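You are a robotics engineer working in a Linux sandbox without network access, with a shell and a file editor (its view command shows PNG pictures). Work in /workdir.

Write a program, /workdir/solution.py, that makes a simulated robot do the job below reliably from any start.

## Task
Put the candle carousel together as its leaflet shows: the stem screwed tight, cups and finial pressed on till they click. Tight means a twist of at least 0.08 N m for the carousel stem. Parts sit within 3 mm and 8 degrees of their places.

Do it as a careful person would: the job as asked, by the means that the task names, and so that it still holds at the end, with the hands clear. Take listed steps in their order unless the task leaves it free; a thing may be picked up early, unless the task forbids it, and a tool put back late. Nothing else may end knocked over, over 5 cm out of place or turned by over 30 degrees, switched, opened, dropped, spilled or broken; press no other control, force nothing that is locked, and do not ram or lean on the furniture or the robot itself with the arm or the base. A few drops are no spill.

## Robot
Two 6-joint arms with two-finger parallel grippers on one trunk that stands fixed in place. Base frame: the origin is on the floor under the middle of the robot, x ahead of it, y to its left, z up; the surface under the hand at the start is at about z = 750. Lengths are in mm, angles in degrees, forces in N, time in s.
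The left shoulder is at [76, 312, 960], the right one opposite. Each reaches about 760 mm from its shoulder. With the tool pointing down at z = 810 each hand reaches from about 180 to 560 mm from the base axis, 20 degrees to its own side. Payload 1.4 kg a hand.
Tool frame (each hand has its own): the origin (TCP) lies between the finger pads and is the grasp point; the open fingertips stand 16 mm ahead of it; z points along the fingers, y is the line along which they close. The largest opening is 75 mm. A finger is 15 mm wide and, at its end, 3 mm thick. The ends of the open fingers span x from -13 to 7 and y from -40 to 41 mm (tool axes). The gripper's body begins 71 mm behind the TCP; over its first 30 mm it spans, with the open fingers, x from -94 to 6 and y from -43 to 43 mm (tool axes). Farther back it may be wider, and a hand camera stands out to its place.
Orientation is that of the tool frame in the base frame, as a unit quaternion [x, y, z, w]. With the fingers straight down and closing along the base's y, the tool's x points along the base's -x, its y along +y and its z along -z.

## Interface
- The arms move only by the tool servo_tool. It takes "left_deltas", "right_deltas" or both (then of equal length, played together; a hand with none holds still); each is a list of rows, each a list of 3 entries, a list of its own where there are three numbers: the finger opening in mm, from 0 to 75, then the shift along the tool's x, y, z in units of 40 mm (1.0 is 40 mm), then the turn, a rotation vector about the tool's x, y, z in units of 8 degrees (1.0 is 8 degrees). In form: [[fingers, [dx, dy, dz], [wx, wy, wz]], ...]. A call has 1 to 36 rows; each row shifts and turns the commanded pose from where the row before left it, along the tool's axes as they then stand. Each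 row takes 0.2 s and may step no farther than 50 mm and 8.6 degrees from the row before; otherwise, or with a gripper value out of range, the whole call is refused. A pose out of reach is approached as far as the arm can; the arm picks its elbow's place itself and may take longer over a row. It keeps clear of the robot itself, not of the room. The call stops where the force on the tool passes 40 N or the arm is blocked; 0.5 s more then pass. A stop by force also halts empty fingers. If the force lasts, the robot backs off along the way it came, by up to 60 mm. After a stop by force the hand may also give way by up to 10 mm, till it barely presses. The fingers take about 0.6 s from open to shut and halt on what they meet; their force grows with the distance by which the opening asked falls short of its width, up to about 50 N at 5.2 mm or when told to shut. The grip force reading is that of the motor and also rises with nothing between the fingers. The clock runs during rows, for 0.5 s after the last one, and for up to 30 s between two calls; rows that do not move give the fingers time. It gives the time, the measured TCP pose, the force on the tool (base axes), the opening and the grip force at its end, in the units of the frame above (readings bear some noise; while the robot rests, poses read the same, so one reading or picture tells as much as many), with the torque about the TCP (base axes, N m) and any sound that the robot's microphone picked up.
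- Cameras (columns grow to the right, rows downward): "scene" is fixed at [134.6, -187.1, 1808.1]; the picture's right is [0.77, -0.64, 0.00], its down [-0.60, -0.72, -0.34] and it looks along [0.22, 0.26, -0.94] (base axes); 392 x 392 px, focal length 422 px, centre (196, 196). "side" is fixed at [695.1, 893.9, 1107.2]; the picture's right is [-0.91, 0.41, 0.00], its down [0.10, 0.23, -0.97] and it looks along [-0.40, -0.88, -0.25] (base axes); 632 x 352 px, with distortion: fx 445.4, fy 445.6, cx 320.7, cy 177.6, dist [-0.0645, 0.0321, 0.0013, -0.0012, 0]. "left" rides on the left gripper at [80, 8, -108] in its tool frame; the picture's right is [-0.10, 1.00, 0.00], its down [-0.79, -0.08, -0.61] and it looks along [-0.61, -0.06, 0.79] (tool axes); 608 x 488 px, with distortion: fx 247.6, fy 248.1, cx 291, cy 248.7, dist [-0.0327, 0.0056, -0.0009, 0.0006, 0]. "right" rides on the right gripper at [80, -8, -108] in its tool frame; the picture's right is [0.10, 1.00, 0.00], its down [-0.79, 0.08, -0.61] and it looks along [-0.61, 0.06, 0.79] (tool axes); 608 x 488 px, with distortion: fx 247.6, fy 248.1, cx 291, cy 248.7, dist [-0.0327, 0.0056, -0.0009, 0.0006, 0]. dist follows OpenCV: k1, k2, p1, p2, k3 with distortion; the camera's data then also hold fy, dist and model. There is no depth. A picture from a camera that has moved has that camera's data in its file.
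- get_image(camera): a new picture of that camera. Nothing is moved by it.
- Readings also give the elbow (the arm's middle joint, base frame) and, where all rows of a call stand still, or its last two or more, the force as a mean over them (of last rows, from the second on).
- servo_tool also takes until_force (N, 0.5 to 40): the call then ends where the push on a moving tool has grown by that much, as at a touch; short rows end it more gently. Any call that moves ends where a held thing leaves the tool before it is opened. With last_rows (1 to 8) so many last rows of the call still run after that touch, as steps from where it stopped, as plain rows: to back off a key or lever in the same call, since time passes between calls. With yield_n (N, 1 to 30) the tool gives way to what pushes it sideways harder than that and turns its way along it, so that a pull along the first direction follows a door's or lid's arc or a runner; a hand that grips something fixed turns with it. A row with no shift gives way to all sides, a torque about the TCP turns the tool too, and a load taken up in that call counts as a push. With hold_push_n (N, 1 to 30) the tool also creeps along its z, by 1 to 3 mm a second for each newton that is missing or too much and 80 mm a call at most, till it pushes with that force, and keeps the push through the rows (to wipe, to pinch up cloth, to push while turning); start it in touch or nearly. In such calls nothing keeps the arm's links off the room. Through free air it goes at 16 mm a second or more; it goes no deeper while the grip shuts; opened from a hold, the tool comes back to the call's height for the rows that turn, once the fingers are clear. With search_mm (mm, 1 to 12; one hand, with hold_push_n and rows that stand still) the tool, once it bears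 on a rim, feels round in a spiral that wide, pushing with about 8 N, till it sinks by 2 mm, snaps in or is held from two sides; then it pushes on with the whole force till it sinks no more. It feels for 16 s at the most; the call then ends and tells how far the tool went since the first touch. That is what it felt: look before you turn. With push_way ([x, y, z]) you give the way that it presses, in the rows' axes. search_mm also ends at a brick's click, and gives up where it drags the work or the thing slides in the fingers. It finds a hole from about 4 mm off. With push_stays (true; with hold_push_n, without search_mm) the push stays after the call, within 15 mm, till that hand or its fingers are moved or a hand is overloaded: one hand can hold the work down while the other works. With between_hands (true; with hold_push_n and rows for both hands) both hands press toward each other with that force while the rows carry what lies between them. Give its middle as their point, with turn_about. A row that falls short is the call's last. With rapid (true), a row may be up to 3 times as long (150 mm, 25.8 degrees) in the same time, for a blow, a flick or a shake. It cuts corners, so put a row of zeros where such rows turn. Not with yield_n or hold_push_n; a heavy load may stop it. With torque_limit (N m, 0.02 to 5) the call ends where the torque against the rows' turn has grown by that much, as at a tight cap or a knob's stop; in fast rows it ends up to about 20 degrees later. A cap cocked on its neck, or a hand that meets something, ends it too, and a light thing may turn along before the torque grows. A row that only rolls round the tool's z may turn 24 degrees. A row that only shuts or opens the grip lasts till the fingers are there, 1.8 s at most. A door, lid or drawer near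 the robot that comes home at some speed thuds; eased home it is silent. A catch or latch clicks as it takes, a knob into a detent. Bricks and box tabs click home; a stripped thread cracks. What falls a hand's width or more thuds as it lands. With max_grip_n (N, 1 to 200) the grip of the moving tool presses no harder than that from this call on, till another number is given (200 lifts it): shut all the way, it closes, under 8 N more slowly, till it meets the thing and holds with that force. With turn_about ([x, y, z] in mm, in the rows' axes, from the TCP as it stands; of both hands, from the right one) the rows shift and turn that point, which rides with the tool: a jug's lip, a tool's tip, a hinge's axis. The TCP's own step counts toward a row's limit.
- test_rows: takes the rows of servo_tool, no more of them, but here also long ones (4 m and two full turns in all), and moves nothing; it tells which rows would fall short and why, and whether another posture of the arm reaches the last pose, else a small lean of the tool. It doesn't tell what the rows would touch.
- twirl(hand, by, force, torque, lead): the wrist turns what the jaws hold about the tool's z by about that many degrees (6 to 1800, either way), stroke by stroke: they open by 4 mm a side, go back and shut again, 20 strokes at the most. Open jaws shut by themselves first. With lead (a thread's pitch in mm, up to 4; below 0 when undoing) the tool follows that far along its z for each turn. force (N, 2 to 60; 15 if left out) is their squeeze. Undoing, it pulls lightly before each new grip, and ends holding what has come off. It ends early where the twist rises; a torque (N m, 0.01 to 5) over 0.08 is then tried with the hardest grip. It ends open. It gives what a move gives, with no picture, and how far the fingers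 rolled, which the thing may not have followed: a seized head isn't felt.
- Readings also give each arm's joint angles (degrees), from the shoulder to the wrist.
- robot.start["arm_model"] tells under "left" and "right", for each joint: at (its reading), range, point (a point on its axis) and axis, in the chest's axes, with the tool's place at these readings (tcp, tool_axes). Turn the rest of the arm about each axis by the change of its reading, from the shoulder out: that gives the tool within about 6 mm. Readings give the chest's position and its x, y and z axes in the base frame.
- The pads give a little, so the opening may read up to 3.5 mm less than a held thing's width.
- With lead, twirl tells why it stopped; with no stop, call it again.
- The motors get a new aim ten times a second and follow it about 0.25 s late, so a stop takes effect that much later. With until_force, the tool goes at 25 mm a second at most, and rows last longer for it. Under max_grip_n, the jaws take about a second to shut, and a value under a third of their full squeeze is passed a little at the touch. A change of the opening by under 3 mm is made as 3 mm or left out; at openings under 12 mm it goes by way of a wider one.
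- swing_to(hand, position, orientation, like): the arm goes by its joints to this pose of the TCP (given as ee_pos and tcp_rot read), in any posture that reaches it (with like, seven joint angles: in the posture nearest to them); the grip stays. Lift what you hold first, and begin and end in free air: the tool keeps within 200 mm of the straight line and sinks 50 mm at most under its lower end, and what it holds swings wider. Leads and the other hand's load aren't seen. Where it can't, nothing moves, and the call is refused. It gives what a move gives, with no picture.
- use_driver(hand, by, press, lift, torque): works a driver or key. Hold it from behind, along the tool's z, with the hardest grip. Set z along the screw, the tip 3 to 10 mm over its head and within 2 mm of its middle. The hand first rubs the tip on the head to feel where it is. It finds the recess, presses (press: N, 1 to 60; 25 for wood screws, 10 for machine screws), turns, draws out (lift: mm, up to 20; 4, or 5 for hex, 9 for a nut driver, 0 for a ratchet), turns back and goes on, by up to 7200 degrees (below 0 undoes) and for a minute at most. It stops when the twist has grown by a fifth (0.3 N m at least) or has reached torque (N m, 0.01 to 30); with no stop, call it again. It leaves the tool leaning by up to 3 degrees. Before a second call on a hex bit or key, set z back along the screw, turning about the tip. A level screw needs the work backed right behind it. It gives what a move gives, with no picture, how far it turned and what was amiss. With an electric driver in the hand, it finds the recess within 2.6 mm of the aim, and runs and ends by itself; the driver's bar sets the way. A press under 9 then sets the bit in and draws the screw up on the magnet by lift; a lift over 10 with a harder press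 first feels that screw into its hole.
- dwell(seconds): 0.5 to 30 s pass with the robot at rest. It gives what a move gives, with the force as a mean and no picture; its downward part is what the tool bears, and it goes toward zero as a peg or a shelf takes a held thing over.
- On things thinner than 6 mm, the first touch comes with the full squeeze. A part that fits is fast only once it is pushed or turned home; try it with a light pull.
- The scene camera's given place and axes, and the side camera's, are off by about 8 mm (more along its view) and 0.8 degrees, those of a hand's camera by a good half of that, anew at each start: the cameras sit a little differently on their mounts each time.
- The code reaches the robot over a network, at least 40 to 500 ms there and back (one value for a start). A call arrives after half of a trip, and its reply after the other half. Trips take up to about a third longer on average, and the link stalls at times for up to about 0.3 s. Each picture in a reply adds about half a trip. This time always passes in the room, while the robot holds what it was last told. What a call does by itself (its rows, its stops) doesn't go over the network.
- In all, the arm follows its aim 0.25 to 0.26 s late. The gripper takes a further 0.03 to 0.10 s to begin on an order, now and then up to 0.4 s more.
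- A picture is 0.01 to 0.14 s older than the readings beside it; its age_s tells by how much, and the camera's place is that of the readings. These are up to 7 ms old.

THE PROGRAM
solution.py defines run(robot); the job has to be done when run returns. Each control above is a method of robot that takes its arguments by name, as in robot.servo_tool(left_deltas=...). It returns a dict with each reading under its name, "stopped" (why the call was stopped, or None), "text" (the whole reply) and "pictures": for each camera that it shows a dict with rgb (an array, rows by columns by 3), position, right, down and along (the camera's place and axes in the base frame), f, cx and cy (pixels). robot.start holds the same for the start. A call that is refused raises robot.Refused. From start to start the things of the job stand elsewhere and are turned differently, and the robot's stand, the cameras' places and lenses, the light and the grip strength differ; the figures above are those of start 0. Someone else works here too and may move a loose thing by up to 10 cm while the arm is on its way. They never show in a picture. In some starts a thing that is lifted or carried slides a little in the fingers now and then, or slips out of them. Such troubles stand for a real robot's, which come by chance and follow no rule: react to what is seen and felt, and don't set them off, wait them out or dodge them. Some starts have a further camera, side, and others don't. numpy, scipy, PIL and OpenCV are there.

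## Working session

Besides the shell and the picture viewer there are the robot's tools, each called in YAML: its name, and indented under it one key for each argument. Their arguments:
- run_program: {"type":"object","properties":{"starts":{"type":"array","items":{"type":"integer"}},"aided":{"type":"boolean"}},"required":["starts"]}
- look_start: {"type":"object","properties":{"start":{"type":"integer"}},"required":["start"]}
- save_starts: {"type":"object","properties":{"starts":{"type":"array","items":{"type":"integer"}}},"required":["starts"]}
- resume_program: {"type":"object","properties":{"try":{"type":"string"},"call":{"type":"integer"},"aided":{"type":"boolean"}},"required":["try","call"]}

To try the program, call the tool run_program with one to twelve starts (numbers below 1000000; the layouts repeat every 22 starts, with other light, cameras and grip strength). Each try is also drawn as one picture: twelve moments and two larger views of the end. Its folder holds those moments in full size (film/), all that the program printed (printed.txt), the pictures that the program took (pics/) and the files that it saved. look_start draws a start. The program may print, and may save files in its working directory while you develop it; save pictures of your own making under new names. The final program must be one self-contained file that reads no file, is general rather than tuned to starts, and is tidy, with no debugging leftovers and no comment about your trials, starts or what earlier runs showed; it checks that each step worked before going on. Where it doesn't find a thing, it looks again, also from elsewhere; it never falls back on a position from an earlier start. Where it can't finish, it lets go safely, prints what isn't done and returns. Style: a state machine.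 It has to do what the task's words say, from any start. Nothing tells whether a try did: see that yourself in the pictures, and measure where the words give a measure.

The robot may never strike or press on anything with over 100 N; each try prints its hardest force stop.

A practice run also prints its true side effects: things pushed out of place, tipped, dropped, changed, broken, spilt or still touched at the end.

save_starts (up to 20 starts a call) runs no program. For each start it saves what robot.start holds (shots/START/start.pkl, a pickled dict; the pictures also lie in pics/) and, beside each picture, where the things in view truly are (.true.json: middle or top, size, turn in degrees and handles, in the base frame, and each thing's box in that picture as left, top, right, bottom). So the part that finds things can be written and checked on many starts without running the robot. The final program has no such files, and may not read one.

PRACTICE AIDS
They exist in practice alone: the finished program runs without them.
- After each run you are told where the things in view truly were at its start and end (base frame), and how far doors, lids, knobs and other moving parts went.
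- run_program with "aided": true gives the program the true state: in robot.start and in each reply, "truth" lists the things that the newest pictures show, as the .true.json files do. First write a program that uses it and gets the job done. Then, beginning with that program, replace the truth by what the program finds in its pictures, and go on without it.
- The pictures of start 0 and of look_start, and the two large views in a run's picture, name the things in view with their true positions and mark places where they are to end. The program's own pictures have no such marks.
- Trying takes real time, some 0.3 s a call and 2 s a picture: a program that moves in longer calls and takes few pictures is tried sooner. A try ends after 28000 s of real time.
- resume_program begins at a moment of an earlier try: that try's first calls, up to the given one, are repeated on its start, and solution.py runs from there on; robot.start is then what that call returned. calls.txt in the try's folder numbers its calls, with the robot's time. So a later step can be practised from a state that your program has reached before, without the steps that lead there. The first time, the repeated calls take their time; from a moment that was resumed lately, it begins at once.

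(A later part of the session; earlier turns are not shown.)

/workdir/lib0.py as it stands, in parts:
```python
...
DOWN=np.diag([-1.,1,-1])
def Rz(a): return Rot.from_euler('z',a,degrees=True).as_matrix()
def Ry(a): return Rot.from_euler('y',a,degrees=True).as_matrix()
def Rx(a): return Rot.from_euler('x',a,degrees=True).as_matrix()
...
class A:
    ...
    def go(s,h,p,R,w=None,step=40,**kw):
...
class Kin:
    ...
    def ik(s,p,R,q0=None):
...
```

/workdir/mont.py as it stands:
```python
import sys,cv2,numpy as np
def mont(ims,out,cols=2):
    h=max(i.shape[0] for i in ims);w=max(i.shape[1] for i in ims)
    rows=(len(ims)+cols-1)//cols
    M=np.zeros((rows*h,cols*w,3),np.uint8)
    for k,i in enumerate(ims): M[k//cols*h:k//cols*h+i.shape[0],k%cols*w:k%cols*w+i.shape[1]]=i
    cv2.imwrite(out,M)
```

```bash
cd /workdir; python3 - <<'E'
import pickle,numpy as np
np.set_printoptions(precision=2,suppress=True,linewidth=200,floatmode='fixed',sign=' ')
A=pickle.load(open('runs/006_start0/rec.pkl','rb'));B=pickle.load(open('runs/006_start3/rec.pkl','rb'))
for a,b in zip(A,B):
    print('%-9s'%a[0],a[4]-a[2],np.round(a[6]-a[5],1),'|',b[4]-b[2])
E
```

```text
arrive    [ 0.04 -1.13  1.85  0.45 -1.38 -1.56] [-11.30   3.40  -2.90] | [-0.58 -0.83 -1.06  3.33 -1.64 -0.81]
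dwell     [ 0.06 -1.05  1.80  0.36 -0.56 -0.65] [-9.60  4.30 -2.80] | [-0.57 -0.80 -1.07  1.63 -1.00 -0.76]
dwell     [ 0.08 -1.09  1.84  0.25 -0.50 -0.65] [-9.40  4.20 -2.70] | [-0.55 -0.80 -1.03  1.58 -1.01 -0.85]
dwell     [ 0.09 -1.04  1.75  0.30 -0.50 -0.64] [-9.20  4.00 -2.60] | [-0.53 -0.82 -0.97  1.55 -1.01 -0.84]
all+0.3   [-0.05 -1.09  1.16  0.16 -0.60 -0.56] [-5.60  2.40  0.90] | [-0.77 -1.07 -0.79  0.94 -1.15 -1.08]
all+0.6   [-0.28 -1.02  0.69  0.02 -0.79 -0.65] [-2.50  1.70  2.90] | [-0.64 -0.98 -0.86  0.58 -1.22 -1.16]
all+0.9   [-0.44 -1.13  0.66 -0.57 -0.81 -0.61] [ 0.30  1.00  4.10] | [-0.65 -0.84 -0.94  0.20 -0.99 -0.85]
all+1.2   [-0.40 -0.91  0.25 -0.50 -0.75 -0.53] [ 1.80 -0.20  4.70] | [-0.48 -0.90 -0.78 -0.15 -0.95 -0.78]
all+1.6   [-0.44 -0.94 -0.14 -0.57 -0.92 -0.64] [ 3.70 -1.70  6.60] | [-0.49 -1.19 -0.57 -0.45 -0.94 -1.11]
all+2.0   [-0.14 -1.33 -0.39 -1.08 -0.65 -0.56] [ 6.50 -5.30 10.60] | [-0.43 -1.15 -0.90 -0.73 -1.03 -0.67]
all+2.5   [-0.31 -1.07 -0.80 -0.83 -0.67 -0.71] [ 8.00 -5.00 10.50] | [-0.55 -1.02 -1.07 -0.83 -1.18 -0.90]
all+3.0   [-0.45 -0.77 -1.11 -0.59 -0.95 -0.88] [ 8.30 -5.10  9.50] | [-0.56 -0.97 -1.12 -0.69 -1.20 -0.99]
all+3.3   [-0.49 -1.01 -0.85 -0.89 -1.00 -0.87] [ 8.50 -5.20  9.70] | [-0.59 -1.23 -0.82 -0.90 -1.07 -1.10]
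all+3.6   [-0.15 -0.63 -1.07 -0.43 -0.67 -0.50] [ 6.90 -5.90  8.20] | [-0.55 -1.33 -0.70 -1.11 -1.03 -1.12]
all+3.3   [ 0.08 -0.34 -0.63 -0.22 -0.29 -0.28] [ 3.50 -4.00  4.70] | [-0.26 -0.82 -0.34 -0.67 -0.73 -0.77]
all+3.0   [ 0.16 -0.06 -0.36  0.10 -0.02  0.04] [ 0.90 -2.00  1.90] | [-0.03 -0.51 -0.05 -0.38 -0.44 -0.54]
all+2.5   [ 0.52  0.40  0.17  0.50  0.36  0.40] [-4.20 -0.10 -3.20] | [ 0.20  0.03  0.30  0.26  0.13  0.03]
all+2.0   [ 0.33  0.95  0.55  1.07  0.71  0.81] [-7.50  4.50 -8.40] | [ 0.61  0.50  0.76  0.74  0.51  0.45]
all+1.5   [ 0.30  1.39  1.10  0.91  0.74  0.74] [-10.00   6.50 -13.80] | [ 0.71  0.88  0.69  1.13  0.92  0.91]
all+1.0   [ 0.52  1.68  1.28  0.87  0.98  0.85] [-11.40   6.30 -16.70] | [ 0.58  1.45  0.71  1.39  0.94  0.99]
all+0.5   [ 0.32  1.82  0.97  1.19  0.73  0.80] [-10.70   6.40 -16.80] | [ 0.45  1.55  1.20  1.18  0.65  0.81]
all+0.0   [ 0.36  1.66  1.08  0.92  0.82  0.78] [ -9.90   5.80 -16.50] | [ 0.72  1.72  1.33  0.84  0.95  1.03]
all-0.5   [ 0.42  1.53  1.37  0.86  0.91  0.85] [-10.80   6.00 -17.40] | [ 0.62  1.46  1.55  0.86  0.83  1.20]
all-1.0   [ 0.40  1.58  1.52  0.72  0.85  0.88] [-10.90   5.80 -18.80] | [ 0.51  1.60  1.30  1.01  0.79  0.78]
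all-1.3   [ 0.45  1.78  1.00  0.85  0.74  0.87] [ -9.30   4.00 -17.90] | [ 0.60  1.71  1.11  1.05  0.90  0.91]
all-1.6   [ 0.26  1.93  0.87  1.22  0.62  0.95] [ -9.60   5.10 -18.80] | [ 0.65  1.61  1.13  1.33  0.95  0.93]
all-1.9   [ 0.44  1.57  1.12  0.83  0.62  0.57] [ -9.60   3.80 -17.60] | [ 0.89  1.55  1.23  1.37  1.06  1.22]
all-2.2   [ 0.23  1.65  1.15  0.68  0.42  0.48] [ -8.70   4.30 -18.40] | [ 0.72  1.68  1.11  1.44  1.12  1.25]
dwell     [ 0.21  1.62  0.88  0.69  0.43  0.43] [ -7.40   3.80 -16.80] | [ 0.68  1.61  1.06  1.30  1.12  1.19]
dither3   [-0.04 -0.02  0.10  0.19  0.09 -0.03] [-0.80  1.20 -0.50] | [-0.10  0.01  0.46 -0.34  0.14 -0.11]
away      [ 0.21  1.18  1.15  0.94  1.29  0.96] [ -7.30   5.80 -16.60] | [ 0.45  1.44  1.33  0.58  1.23  1.09]
dither2   [ 0.14  0.46  0.08  0.17  0.15  0.07] [-1.60  0.40 -3.50] | [ 0.06  0.44 -0.19  0.18 -0.08  0.13]
away      [ 0.33  1.11  0.84  1.15  1.27  0.94] [ -7.10   4.70 -14.60] | [ 0.27  1.41  0.78  1.08  1.32  1.01]
dither1.2 [ 0.03 -0.38 -0.17 -0.38 -0.48 -0.46] [ 1.60 -2.60  3.60] | [-0.08 -0.06 -0.64 -0.27 -0.76 -0.98]
away      [ 0.30  1.16  1.37  1.01  1.33  1.06] [ -8.70   5.90 -17.80] | [ 0.30  1.50  0.33  1.46  1.33  1.04]
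j0+4      [ 0.09 -0.82 -0.72 -0.96 -1.07 -0.81] [ 4.80 -7.70  9.90] | [-0.47 -0.64 -0.79 -1.41 -1.89 -1.47]
j0+0      [ 0.09 -0.69 -0.51 -0.66 -0.42 -0.40] [ 4.20 -4.60  7.70] | [ 0.02 -0.65 -0.59 -1.20 -0.92 -1.02]
j0-4      [ 0.16 -0.64 -0.57 -0.49 -0.17 -0.24] [ 4.30 -4.00  7.60] | [-0.15 -0.66 -0.48 -1.06 -0.85 -1.06]
j0+0      [-0.09 -0.66 -0.52 -0.47 -0.30 -0.34] [ 4.40 -2.90  7.40] | [-0.69 -0.44 -0.80 -0.77 -0.95 -0.96]
j1+4      [ 0.03 -0.85 -0.58 -0.23 -0.16 -0.25] [ 4.30 -3.40  8.50] | [-0.64 -0.41 -0.43 -1.07 -1.00 -0.92]
j1+0      [ 0.06  2.00 -0.52 -0.22 -0.31 -0.32] [  0.60  -1.70 -10.30] | [-0.59  2.09 -0.66 -0.80 -0.91 -0.93]
j1-4      [-0.18  1.20 -0.40 -0.38 -0.50 -0.38] [ 2.20 -1.40 -5.40] | [-0.65  1.65 -0.71 -0.40 -1.03 -1.08]
j1+0      [ 0.04 -0.87 -0.55 -0.22 -0.28 -0.34] [ 3.40 -3.20  8.70] | [-0.55 -0.60 -0.71 -0.36 -0.81 -0.82]
j2+4      [-0.03 -0.59 -1.22 -0.04 -0.24 -0.43] [ 6.40 -4.40  9.50] | [-0.50 -0.49 -1.10 -0.39 -0.90 -0.81]
j2+0      [-0.05 -0.56  0.97  0.00 -0.34 -0.29] [-4.30  2.20 -1.40] | [-0.56 -0.44  1.10 -0.46 -0.91 -0.95]
j2-4      [-0.07 -0.58  0.97  0.12 -0.36 -0.30] [-4.50  2.50 -1.60] | [-0.65 -0.39  0.57 -0.35 -0.84 -0.96]
j2+0      [-0.00 -0.48 -1.07  0.17 -0.31 -0.34] [ 4.20 -3.50  8.50] | [-0.53 -0.35 -0.81 -0.25 -0.85 -0.87]
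j3+4      [-0.07 -0.51 -0.87 -1.31 -0.25 -0.33] [ 8.90 -5.80  8.40] | [-0.47 -0.38 -0.67 -1.61 -0.88 -0.85]
j3+0      [-0.06 -0.56 -0.74  1.44 -0.33 -0.34] [-1.50  0.60  6.00] | [-0.56 -0.40 -0.65  1.53 -0.94 -0.92]
j3-4      [-0.03 -0.49 -0.84  1.72 -0.27 -0.29] [-2.10  0.80  5.80] | [-0.54 -0.40 -0.66  1.96 -0.91 -0.95]
j3+0      [-0.13 -0.52 -0.73 -1.14 -0.39 -0.34] [ 7.60 -4.90  8.30] | [-0.47 -0.34 -0.71 -1.22 -0.86 -0.91]
j4+4      [-0.10 -0.58 -0.65 -0.65 -1.62 -0.47] [ 3.70 -6.80  7.20] | [-0.41 -0.44 -0.59 -0.53 -1.74 -0.83]
j4+0      [-0.04 -0.57 -0.68 -0.41  1.07 -0.35] [ 6.70  0.00  8.00] | [-0.45 -0.40 -0.55 -0.40  1.37 -0.65]
j4-4      [-0.02 -0.49 -0.76 -0.29  1.33 -0.36] [ 7.00  0.60  7.60] | [-0.40 -0.47 -0.50 -0.30  1.53 -0.64]
j4+0      [-0.10 -0.46 -0.78 -0.28 -1.47 -0.33] [ 3.00 -6.00  7.00] | [-0.48 -0.42 -0.54 -0.17 -1.33 -0.58]
j5+4      [ 0.00 -0.47 -0.75 -0.28 -0.66 -1.34] [ 3.70 -3.70  7.20] | [-0.38 -0.33 -0.46 -0.04 -0.99 -1.58]
j5+0      [-0.04 -0.54 -0.64 -0.34 -0.73  1.34] [ 3.60 -5.60  7.10] | [-0.42 -0.42 -0.34 -0.12 -1.09  1.45]
j5-4      [-0.11 -0.40 -0.77 -0.28 -0.69  1.15] [ 4.10 -5.10  6.70] | [-0.41 -0.28 -0.51  0.02 -0.99  1.35]
j5+0      [-0.06 -0.50 -0.68 -0.30 -0.71 -1.50] [ 3.70 -3.20  6.90] | [-0.43 -0.36 -0.36 -0.06 -0.96 -1.50]
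```

```bash
cd /workdir; python3 - <<'E'
from mont import *
def crop(f,x0,y0,x1,y1,s):
    im=cv2.imread('runs/005_start0/pics/'+f)[::-1,::-1]
    return cv2.resize(im[y0:y1,x0:x1],None,fx=s,fy=s,interpolation=cv2.INTER_CUBIC)
mont([crop('017_left.png',150,285,380,410,4),crop('020_left.png',180,240,450,365,3.4),crop('022_left.png',60,280,420,488,2.5),crop('028_right.png',220,250,608,460,2.4)],'v1.png')
E
```

```text
(no output)
```

View /workdir/v1.png

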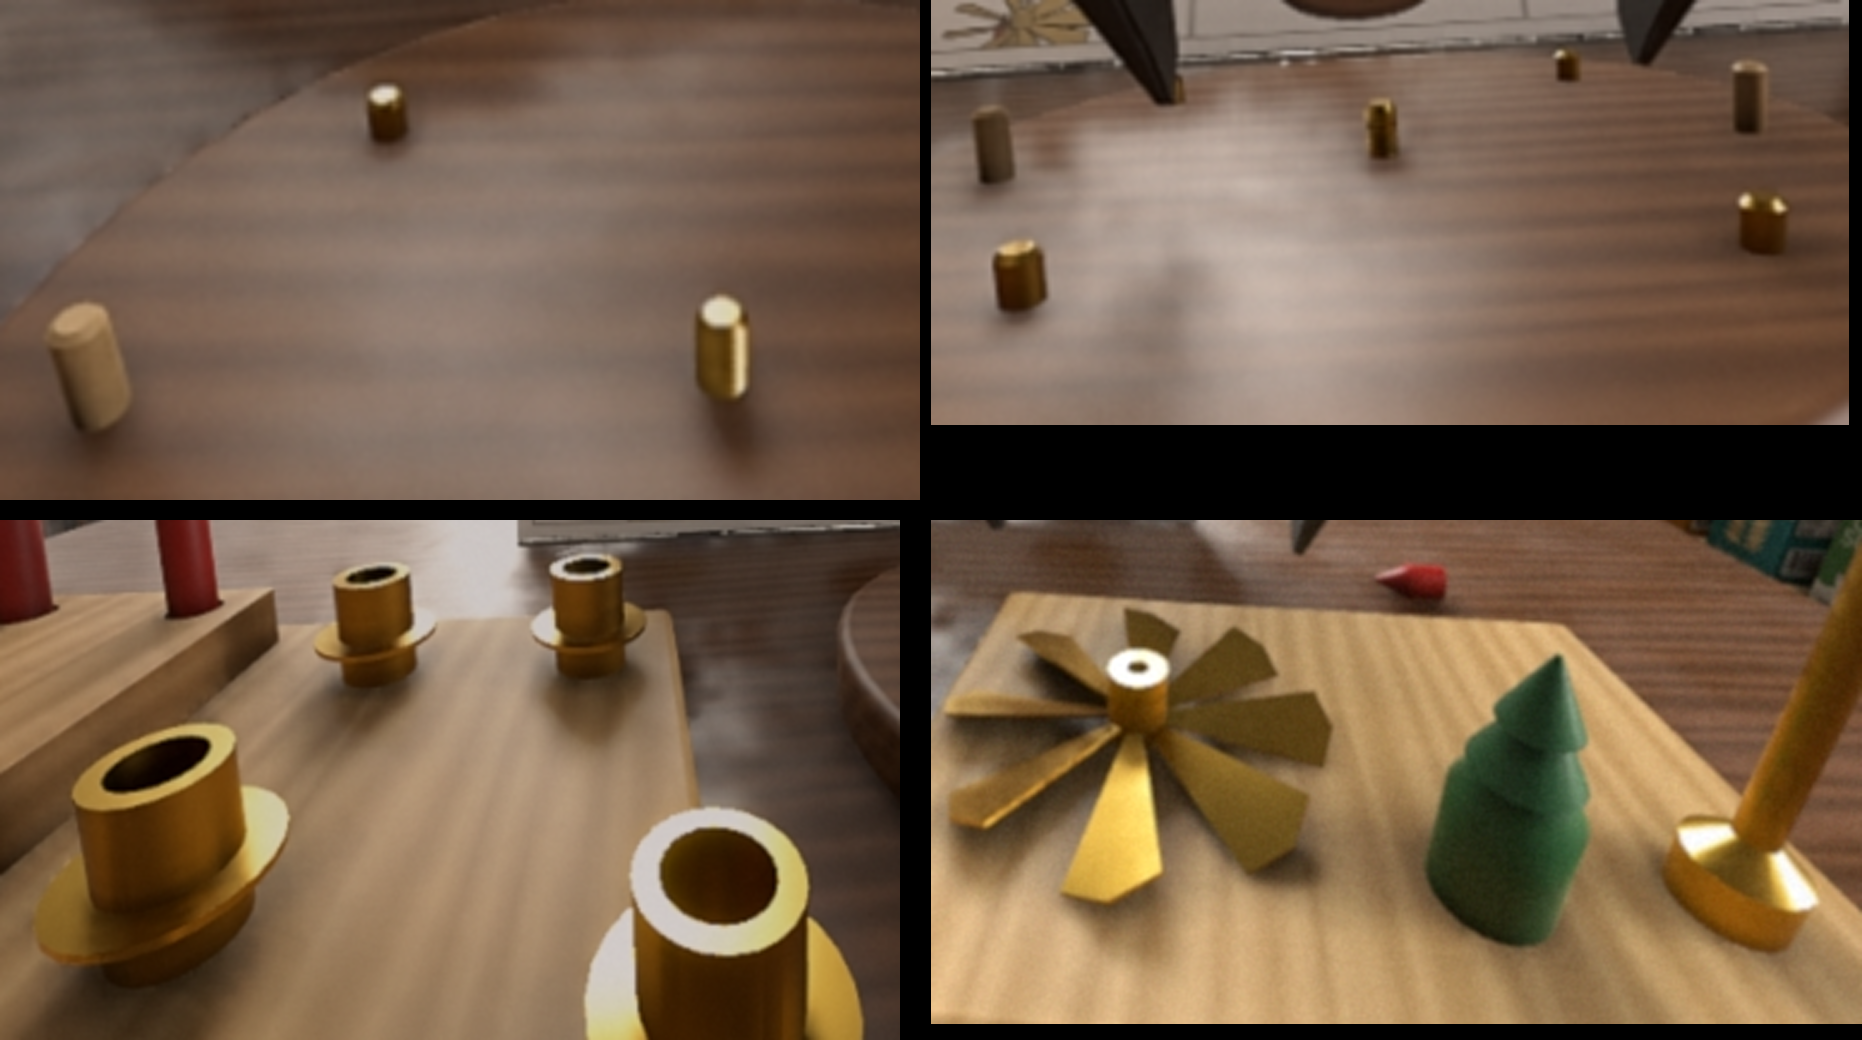

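```bash
cd /workdir; python3 - <<'E'
from mont import *
import pickle
ims=[];ims2=[]
for i in range(40):
    s=pickle.load(open(f'shots/{i}/start.pkl','rb'))
    ims.append(cv2.resize(s['pictures']['scene']['rgb'][...,::-1],(235,235),interpolation=cv2.INTER_AREA))
    if i<12: print(i,[ (k,round(p['f'],1),round(p['cx'],1),round(p['cy'],1),p['rgb'].shape[:2]) for k,p in s['pictures'].items()][1:],s['pictures']['left']['dist'])
mont(ims,'v1.png',8)
E
```

```text
0 [('right', 247.6, 291.0, 248.7, (488, 608)), ('left', 247.6, 291.0, 248.7, (488, 608)), ('side', 445.4, 320.7, 177.6, (352, 632))] [-0.0327  0.0056 -0.0009  0.0006  0.    ]
1 [('right', 247.6, 291.0, 248.7, (488, 608)), ('left', 247.6, 291.0, 248.7, (488, 608)), ('side', 390.0, 320.7, 177.6, (352, 632))] [-0.0327  0.0056 -0.0009  0.0006  0.    ]
2 [('right', 247.6, 291.0, 248.7, (488, 608)), ('left', 247.6, 291.0, 248.7, (488, 608)), ('side', 438.1, 320.7, 177.6, (352, 632))] [-0.0327  0.0056 -0.0009  0.0006  0.    ]
3 [('right', 247.6, 291.0, 248.7, (488, 608)), ('left', 247.6, 291.0, 248.7, (488, 608)), ('side', 445.4, 320.7, 177.6, (352, 632))] [-0.0327  0.0056 -0.0009  0.0006  0.    ]
4 [('right', 247.6, 291.0, 248.7, (488, 608)), ('left', 247.6, 291.0, 248.7, (488, 608)), ('side', 445.4, 320.7, 177.6, (352, 632))] [-0.0327  0.0056 -0.0009  0.0006  0.    ]
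5 [('right', 247.6, 291.0, 248.7, (488, 608)), ('left', 247.6, 291.0, 248.7, (488, 608)), ('side', 445.4, 320.7, 177.6, (352, 632))] [-0.0327  0.0056 -0.0009  0.0006  0.    ]
6 [('right', 247.6, 291.0, 248.7, (488, 608)), ('left', 247.6, 291.0, 248.7, (488, 608)), ('side', 445.4, 320.7, 177.6, (352, 632))] [-0.0327  0.0056 -0.0009  0.0006  0.    ]
7 [('right', 247.6, 291.0, 248.7, (488, 608)), ('left', 247.6, 291.0, 248.7, (488, 608)), ('side', 433.3, 320.7, 177.6, (352, 632))] [-0.0327  0.0056 -0.0009  0.0006  0.    ]
8 [('right', 247.6, 291.0, 248.7, (488, 608)), ('left', 247.6, 291.0, 248.7, (488, 608)), ('side', 445.4, 320.7, 177.6, (352, 632))] [-0.0327  0.0056 -0.0009  0.0006  0.    ]
9 [('right', 247.6, 291.0, 248.7, (488, 608)), ('left', 247.6, 291.0, 248.7, (488, 608)), ('side', 445.4, 320.7, 177.6, (352, 632))] [-0.0327  0.0056 -0.0009  0.0006  0.    ]
10 [('right', 247.6, 291.0, 248.7, (488, 608)), ('left', 247.6, 291.0, 248.7, (488, 608)), ('side', 445.4, 320.7, 177.6, (352, 632))] [-0.0327  0.0056 -0.0009  0.0006  0.    ]
11 [('right', 247.6, 291.0, 248.7, (488, 608)), ('left', 247.6, 291.0, 248.7, (488, 608)), ('side', 445.4, 320.7, 177.6, (352, 632))] [-0.0327  0.0056 -0.0009  0.0006  0.    ]
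```

View /workdir/v1.png

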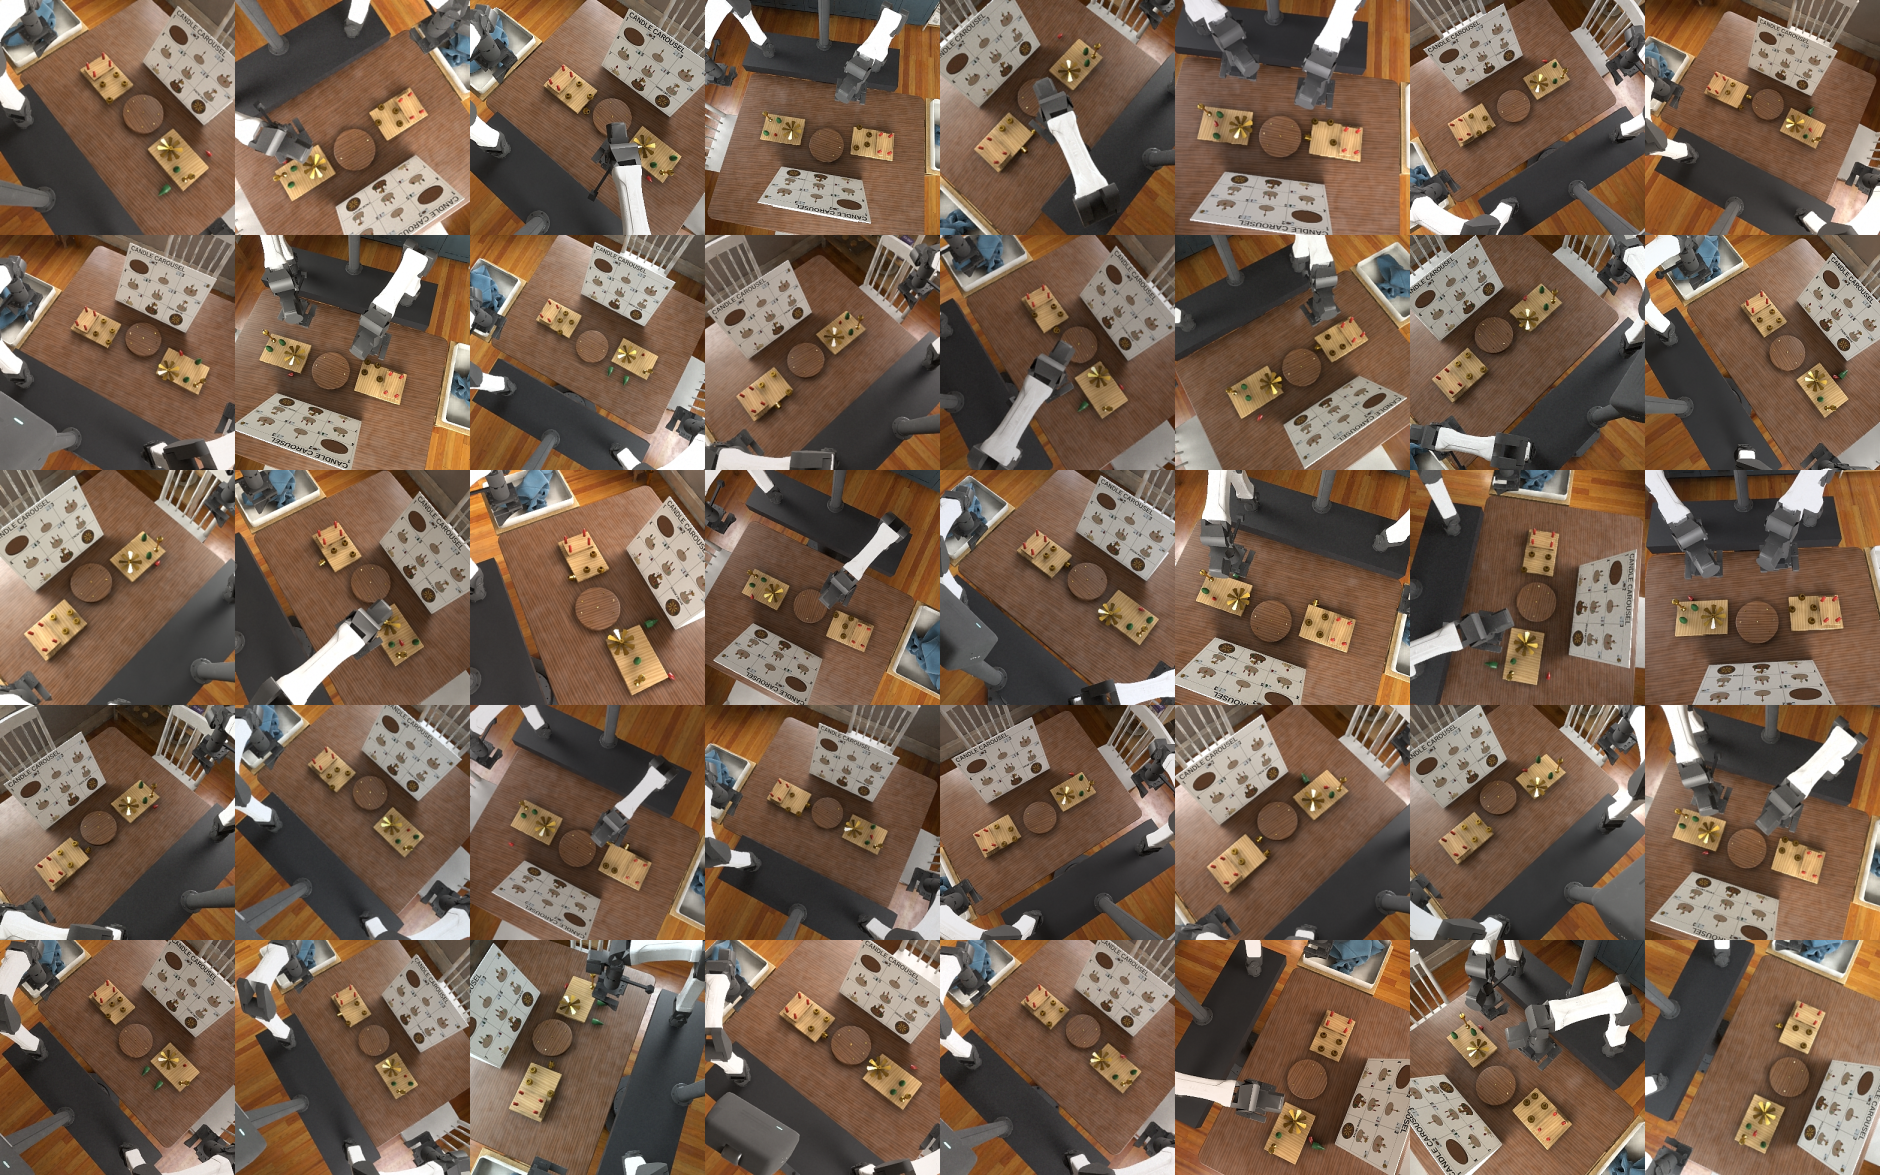

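```bash
cd /workdir; cat lib0.py > solution.py; cat >> solution.py <<'E'
def run(robot):
    a=A(robot); rng=np.random.default_rng(1)
    pl=[t for t in robot.start['truth'] if t['name']=='carousel plinth'][0]['centre']; c=np.array([pl[0],pl[1],772.])
    data=[]
    for h,sg in (('left',1),('right',-1)):
        a.go(h,[270,sg*380,980],Ry(-10)@DOWN)
    for h,sg in (('left',1),('right',-1)):
        K=Kin(robot.start,h); L=[]
        while len(L)<20:
            yaw=-sg*30+rng.uniform(-75,75); tilt=rng.uniform(-15,42); roll=rng.uniform(-12,12)
            R=Rz(yaw)@Rx(roll)@Ry(-tilt)@DOWN
            p=c-R@np.array([rng.uniform(0,45),rng.uniform(-30,30),rng.uniform(70,170)])
            cam=p+R@np.array([80,0,-108])
            if p[2]<845 or cam[2]<890 or ((p[1]<-110 or cam[1]<-150) and min(p[2],cam[2]-30)<930) or cam[1]>260 and cam[2]<900: continue
            q,e,m=K.ik(p,R)
            if e<0.5 and m>6: L.append((yaw,p,R))
        L.sort(key=lambda x:x[0])
        a.go(h,[400,sg*50,980],Ry(-25)@DOWN)
        for _,p,R in L:
            r=a.go(h,p,R); 
            if r['stopped']: break
            r=robot.dwell(seconds=0.5)
            im=robot.get_image(camera=h)
            data.append(dict(h=h,r=r,pic=im['pictures'][h],cmd=(p,R),truth=im['truth']))
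        a.go(h,[400,sg*50,980],Ry(-25)@DOWN)
        a.go(h,[270,sg*380,980],Ry(-10)@DOWN)
    pickle.dump((robot.start,data),open('data.pkl','wb'))
E
sed -i 's/^        print(.go.,h.*$//; s/print(.pic.,round(time.time()-t,1)); //' solution.py lib0.py
```

```text
(no output)
```

run_program:
  starts: [0,22,44]
  aided: true

```text
start 0: the program ran to its end; ended at 145 s after 128 calls; force stops 0; side effects: none; picture: runs/007_start0/film.png
truly, at the start (base frame, mm): carousel plinth middle [484.0, 50.0, 766.0], turned -90.0 degrees; carousel candle middle [422.0, 325.0, 798.0], turned 90.0 degrees; carousel candle middle [512.0, 325.0, 798.0], turned 90.0 degrees; carousel candle middle [422.0, 375.0, 798.0], turned 90.0 degrees; carousel candle middle [512.0, 375.0, 798.0], turned 90.0 degrees; wooden fir tree middle [331.0, -255.0, 763.0], turned -90.0 degrees; wooden fir tree middle [427.0, -225.0, 795.0], turned -90.0 degrees; vane wheel middle [467.0, -145.0, 776.0], turned -90.0 degrees; candle cup middle [403.0, 188.0, 780.0], turned 44.0 degrees; candle cup middle [507.0, 210.0, 780.0], turned 90.0 degrees; candle cup middle [427.0, 270.0, 780.0], turned 90.0 degrees; candle cup middle [507.0, 270.0, 780.0], turned 90.0 degrees; carousel stem middle [427.0, -275.0, 836.0], turned -90.0 degrees; finial middle [586.0, -259.0, 758.0], turned 179.0 degrees; blue gym shorts middle [370.0, 748.0, 785.0], its own corners (two of the hem, then the upper outer ends) [[401.0, 791.0, 755.0], [303.0, 771.0, 755.0], [304.0, 809.0, 774.0], [380.0, 858.0, 756.0]], the middle of its top edge [284.0, 746.0, 807.0], 21% lying open; candle board middle [467.0, 295.0, 767.0], turned 0.0 degrees
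truly, at the end (base frame, mm): carousel plinth middle [484.0, 50.0, 766.0], turned -90.0 degrees; carousel candle middle [422.0, 325.0, 798.0], turned 90.0 degrees; carousel candle middle [512.0, 325.0, 798.0], turned 90.0 degrees; carousel candle middle [422.0, 375.0, 798.0], turned 90.0 degrees; carousel candle middle [512.0, 375.0, 798.0], turned 90.0 degrees; wooden fir tree middle [331.0, -255.0, 763.0], turned -90.0 degrees; wooden fir tree middle [427.0, -225.0, 795.0], turned -90.0 degrees; vane wheel middle [467.0, -145.0, 776.0], turned -90.0 degrees; candle cup middle [403.0, 188.0, 780.0], turned 44.0 degrees; candle cup middle [507.0, 210.0, 780.0], turned 90.0 degrees; candle cup middle [427.0, 270.0, 780.0], turned 90.0 degrees; candle cup middle [507.0, 270.0, 780.0], turned 90.0 degrees; carousel stem middle [427.0, -275.0, 836.0], turned -90.0 degrees; finial middle [586.0, -259.0, 758.0], turned 179.0 degrees; candle board middle [467.0, 295.0, 767.0], turned 0.0 degrees; trimmings board middle [467.0, -195.0, 762.0], turned -180.0 degrees

start 22: the program ran to its end; ended at 119 s after 128 calls; force stops 0; side effects: none; picture: runs/007_start22/film.png
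truly, at the start (base frame, mm): carousel plinth middle [484.0, 50.0, 766.0], turned -90.0 degrees; carousel candle middle [422.0, 325.0, 798.0], turned 90.0 degrees; carousel candle middle [512.0, 325.0, 798.0], turned 90.0 degrees; carousel candle middle [422.0, 375.0, 798.0], turned 90.0 degrees; carousel candle middle [512.0, 375.0, 798.0], turned 90.0 degrees; wooden fir tree middle [331.0, -255.0, 763.0], turned -90.0 degrees; wooden fir tree middle [427.0, -225.0, 795.0], turned -90.0 degrees; vane wheel middle [467.0, -145.0, 776.0], turned -90.0 degrees; candle cup middle [403.0, 188.0, 780.0], turned 44.0 degrees; candle cup middle [507.0, 210.0, 780.0], turned 90.0 degrees; candle cup middle [427.0, 270.0, 780.0], turned 90.0 degrees; candle cup middle [507.0, 270.0, 780.0], turned 90.0 degrees; carousel stem middle [427.0, -275.0, 836.0], turned -90.0 degrees; finial middle [586.0, -259.0, 758.0], turned 179.0 degrees; trimmings board middle [467.0, -195.0, 762.0], turned -180.0 degrees; blue gym shorts middle [370.0, 748.0, 785.0], its own corners (two of the hem, then the upper outer ends) [[401.0, 791.0, 755.0], [303.0, 771.0, 755.0], [304.0, 809.0, 774.0], [380.0, 858.0, 756.0]], the middle of its top edge [284.0, 746.0, 807.0], 21% lying open
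truly, at the end (base frame, mm): carousel plinth middle [484.0, 50.0, 766.0], turned -90.0 degrees; carousel candle middle [422.0, 325.0, 798.0], turned 90.0 degrees; carousel candle middle [512.0, 325.0, 798.0], turned 90.0 degrees; carousel candle middle [422.0, 375.0, 798.0], turned 90.0 degrees; carousel candle middle [512.0, 375.0, 798.0], turned 90.0 degrees; wooden fir tree middle [331.0, -255.0, 763.0], turned -90.0 degrees; wooden fir tree middle [427.0, -225.0, 795.0], turned -90.0 degrees; vane wheel middle [467.0, -145.0, 776.0], turned -90.0 degrees; candle cup middle [403.0, 188.0, 780.0], turned 44.0 degrees; candle cup middle [507.0, 210.0, 780.0], turned 90.0 degrees; candle cup middle [427.0, 270.0, 780.0], turned 90.0 degrees; candle cup middle [507.0, 270.0, 780.0], turned 90.0 degrees; carousel stem middle [427.0, -275.0, 836.0], turned -90.0 degrees; finial middle [586.0, -259.0, 758.0], turned 179.0 degrees; candle board middle [467.0, 295.0, 767.0], turned 0.0 degrees; trimmings board middle [467.0, -195.0, 762.0], turned -180.0 degrees

start 44: the program ran to its end; ended at 139 s after 128 calls; force stops 0; side effects: none; picture: runs/007_start44/film.png
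truly, at the start (base frame, mm): carousel plinth middle [484.0, 50.0, 766.0], turned -90.0 degrees; carousel candle middle [422.0, 325.0, 798.0], turned 90.0 degrees; carousel candle middle [512.0, 325.0, 798.0], turned 90.0 degrees; carousel candle middle [422.0, 375.0, 798.0], turned 90.0 degrees; carousel candle middle [512.0, 375.0, 798.0], turned 90.0 degrees; wooden fir tree middle [331.0, -255.0, 763.0], turned -90.0 degrees; wooden fir tree middle [427.0, -225.0, 795.0], turned -90.0 degrees; vane wheel middle [467.0, -145.0, 776.0], turned -90.0 degrees; candle cup middle [403.0, 188.0, 780.0], turned 44.0 degrees; candle cup middle [507.0, 210.0, 780.0], turned 90.0 degrees; candle cup middle [427.0, 270.0, 780.0], turned 90.0 degrees; candle cup middle [507.0, 270.0, 780.0], turned 90.0 degrees; carousel stem middle [427.0, -275.0, 836.0], turned -90.0 degrees; finial middle [586.0, -259.0, 758.0], turned 179.0 degrees; trimmings board middle [467.0, -195.0, 762.0], turned -180.0 degrees; blue gym shorts middle [370.0, 748.0, 785.0], its own corners (two of the hem, then the upper outer ends) [[401.0, 791.0, 755.0], [303.0, 771.0, 755.0], [304.0, 809.0, 774.0], [380.0, 858.0, 756.0]], the middle of its top edge [284.0, 746.0, 807.0], 21% lying open
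truly, at the end (base frame, mm): carousel plinth middle [484.0, 50.0, 766.0], turned -90.0 degrees; carousel candle middle [422.0, 325.0, 798.0], turned 90.0 degrees; carousel candle middle [512.0, 325.0, 798.0], turned 90.0 degrees; carousel candle middle [422.0, 375.0, 798.0], turned 90.0 degrees; carousel candle middle [512.0, 375.0, 798.0], turned 90.0 degrees; wooden fir tree middle [331.0, -255.0, 763.0], turned -90.0 degrees; wooden fir tree middle [427.0, -225.0, 795.0], turned -90.0 degrees; vane wheel middle [467.0, -145.0, 776.0], turned -90.0 degrees; candle cup middle [403.0, 188.0, 780.0], turned 44.0 degrees; candle cup middle [507.0, 210.0, 780.0], turned 90.0 degrees; candle cup middle [427.0, 270.0, 780.0], turned 90.0 degrees; candle cup middle [507.0, 270.0, 780.0], turned 90.0 degrees; carousel stem middle [427.0, -275.0, 836.0], turned -90.0 degrees; finial middle [586.0, -259.0, 758.0], turned 179.0 degrees; candle board middle [467.0, 295.0, 767.0], turned 0.0 degrees; trimmings board middle [467.0, -195.0, 762.0], turned -180.0 degrees
```

```bash
cd /workdir; df -h . | tail -1; ls -la --time-style=full-iso runs/007_start*/data.pkl; python3 - <<'E'
from mont import *
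import pickle
ims=[]
for n in (0,22,44):
    s,D=pickle.load(open(f'runs/007_start{n}/data.pkl','rb'))
    for k in (1,6,11,17,24,33):
        ims.append(D[k]['pic']['rgb'][:300,:,::-1][::-1,::-1])
mont(ims,'v1.png',3)
print(D[0]['truth'][:2])
E
```

```text
/dev/vda        252G  1.8G   80G   3% /
-rw-r--r-- 1 agent agent 38808863 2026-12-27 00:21:37.380736879 +0000 runs/007_start0/data.pkl
-rw-r--r-- 1 agent agent 38808752 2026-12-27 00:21:37.972736898 +0000 runs/007_start22/data.pkl
-rw-r--r-- 1 agent agent 38808803 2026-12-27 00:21:36.696736858 +0000 runs/007_start44/data.pkl
[{'name': 'carousel plinth', 'centre': [484.0, 50.0, 766.0], 'size': [184.0, 184.0, 33.0], 'yaw': -90.0, 'tilt': 0, 'foot_top_z': [750.0, 783.0]}, {'name': 'carousel candle', 'centre': [422.0, 325.0, 798.0], 'size': [13.0, 13.0, 65.0], 'yaw': 90.0, 'tilt': 0, 'foot_top_z': [766.0, 831.0]}]
```

View /workdir/v1.png

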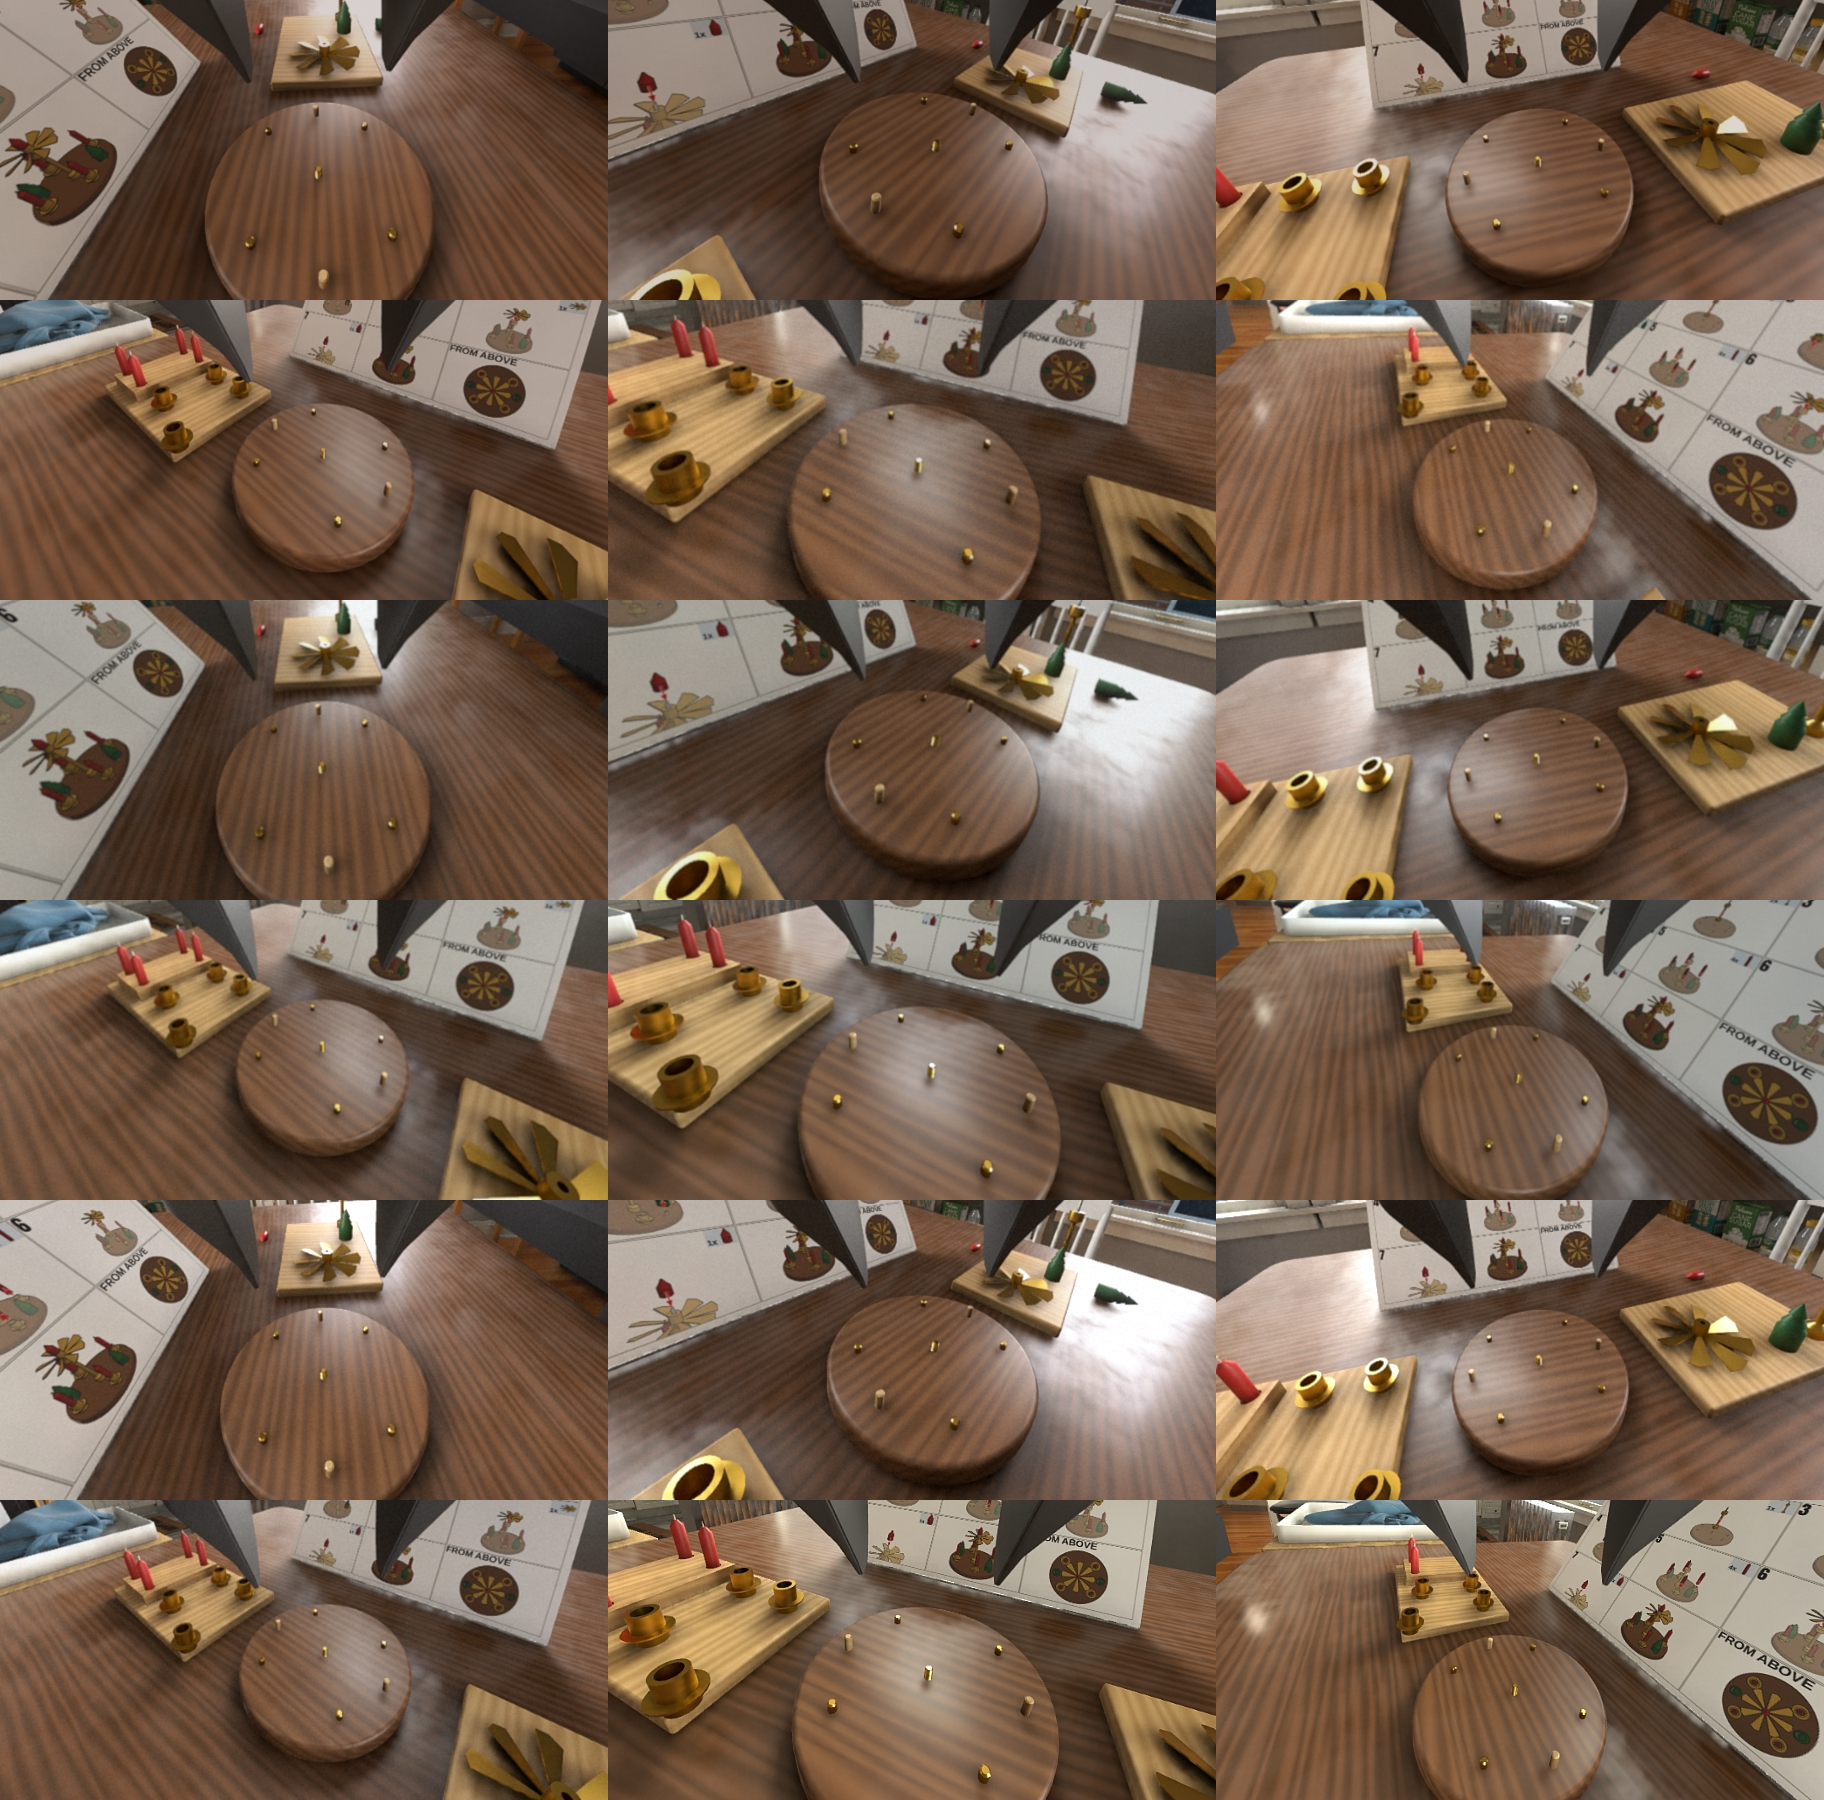

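```bash
cd /workdir; python3 - <<'E'
from mont import *
import pickle
ims=[]
for n,k in ((0,6),(0,24),(22,1),(22,11),(44,17),(44,33)):
    s,D=pickle.load(open(f'runs/007_start{n}/data.pkl','rb'))
    im=D[k]['pic']['rgb'][:300][::-1,::-1]
    f=cv2.GaussianBlur(im.astype(np.float32),(0,0),0.7)
    L=np.log(f+10)
    y=(L[...,1]-L[...,2])-0.85*(L[...,0]-L[...,1])
    sat=L[...,1]-L[...,2]
    ims+= [im[...,::-1],cv2.applyColorMap(np.clip(128+y*300,0,255).astype(np.uint8),cv2.COLORMAP_JET),cv2.applyColorMap(np.clip(sat*220,0,255).astype(np.uint8),cv2.COLORMAP_JET)]
mont(ims,'v1.png',3)
E
```

```text
(no output)
```

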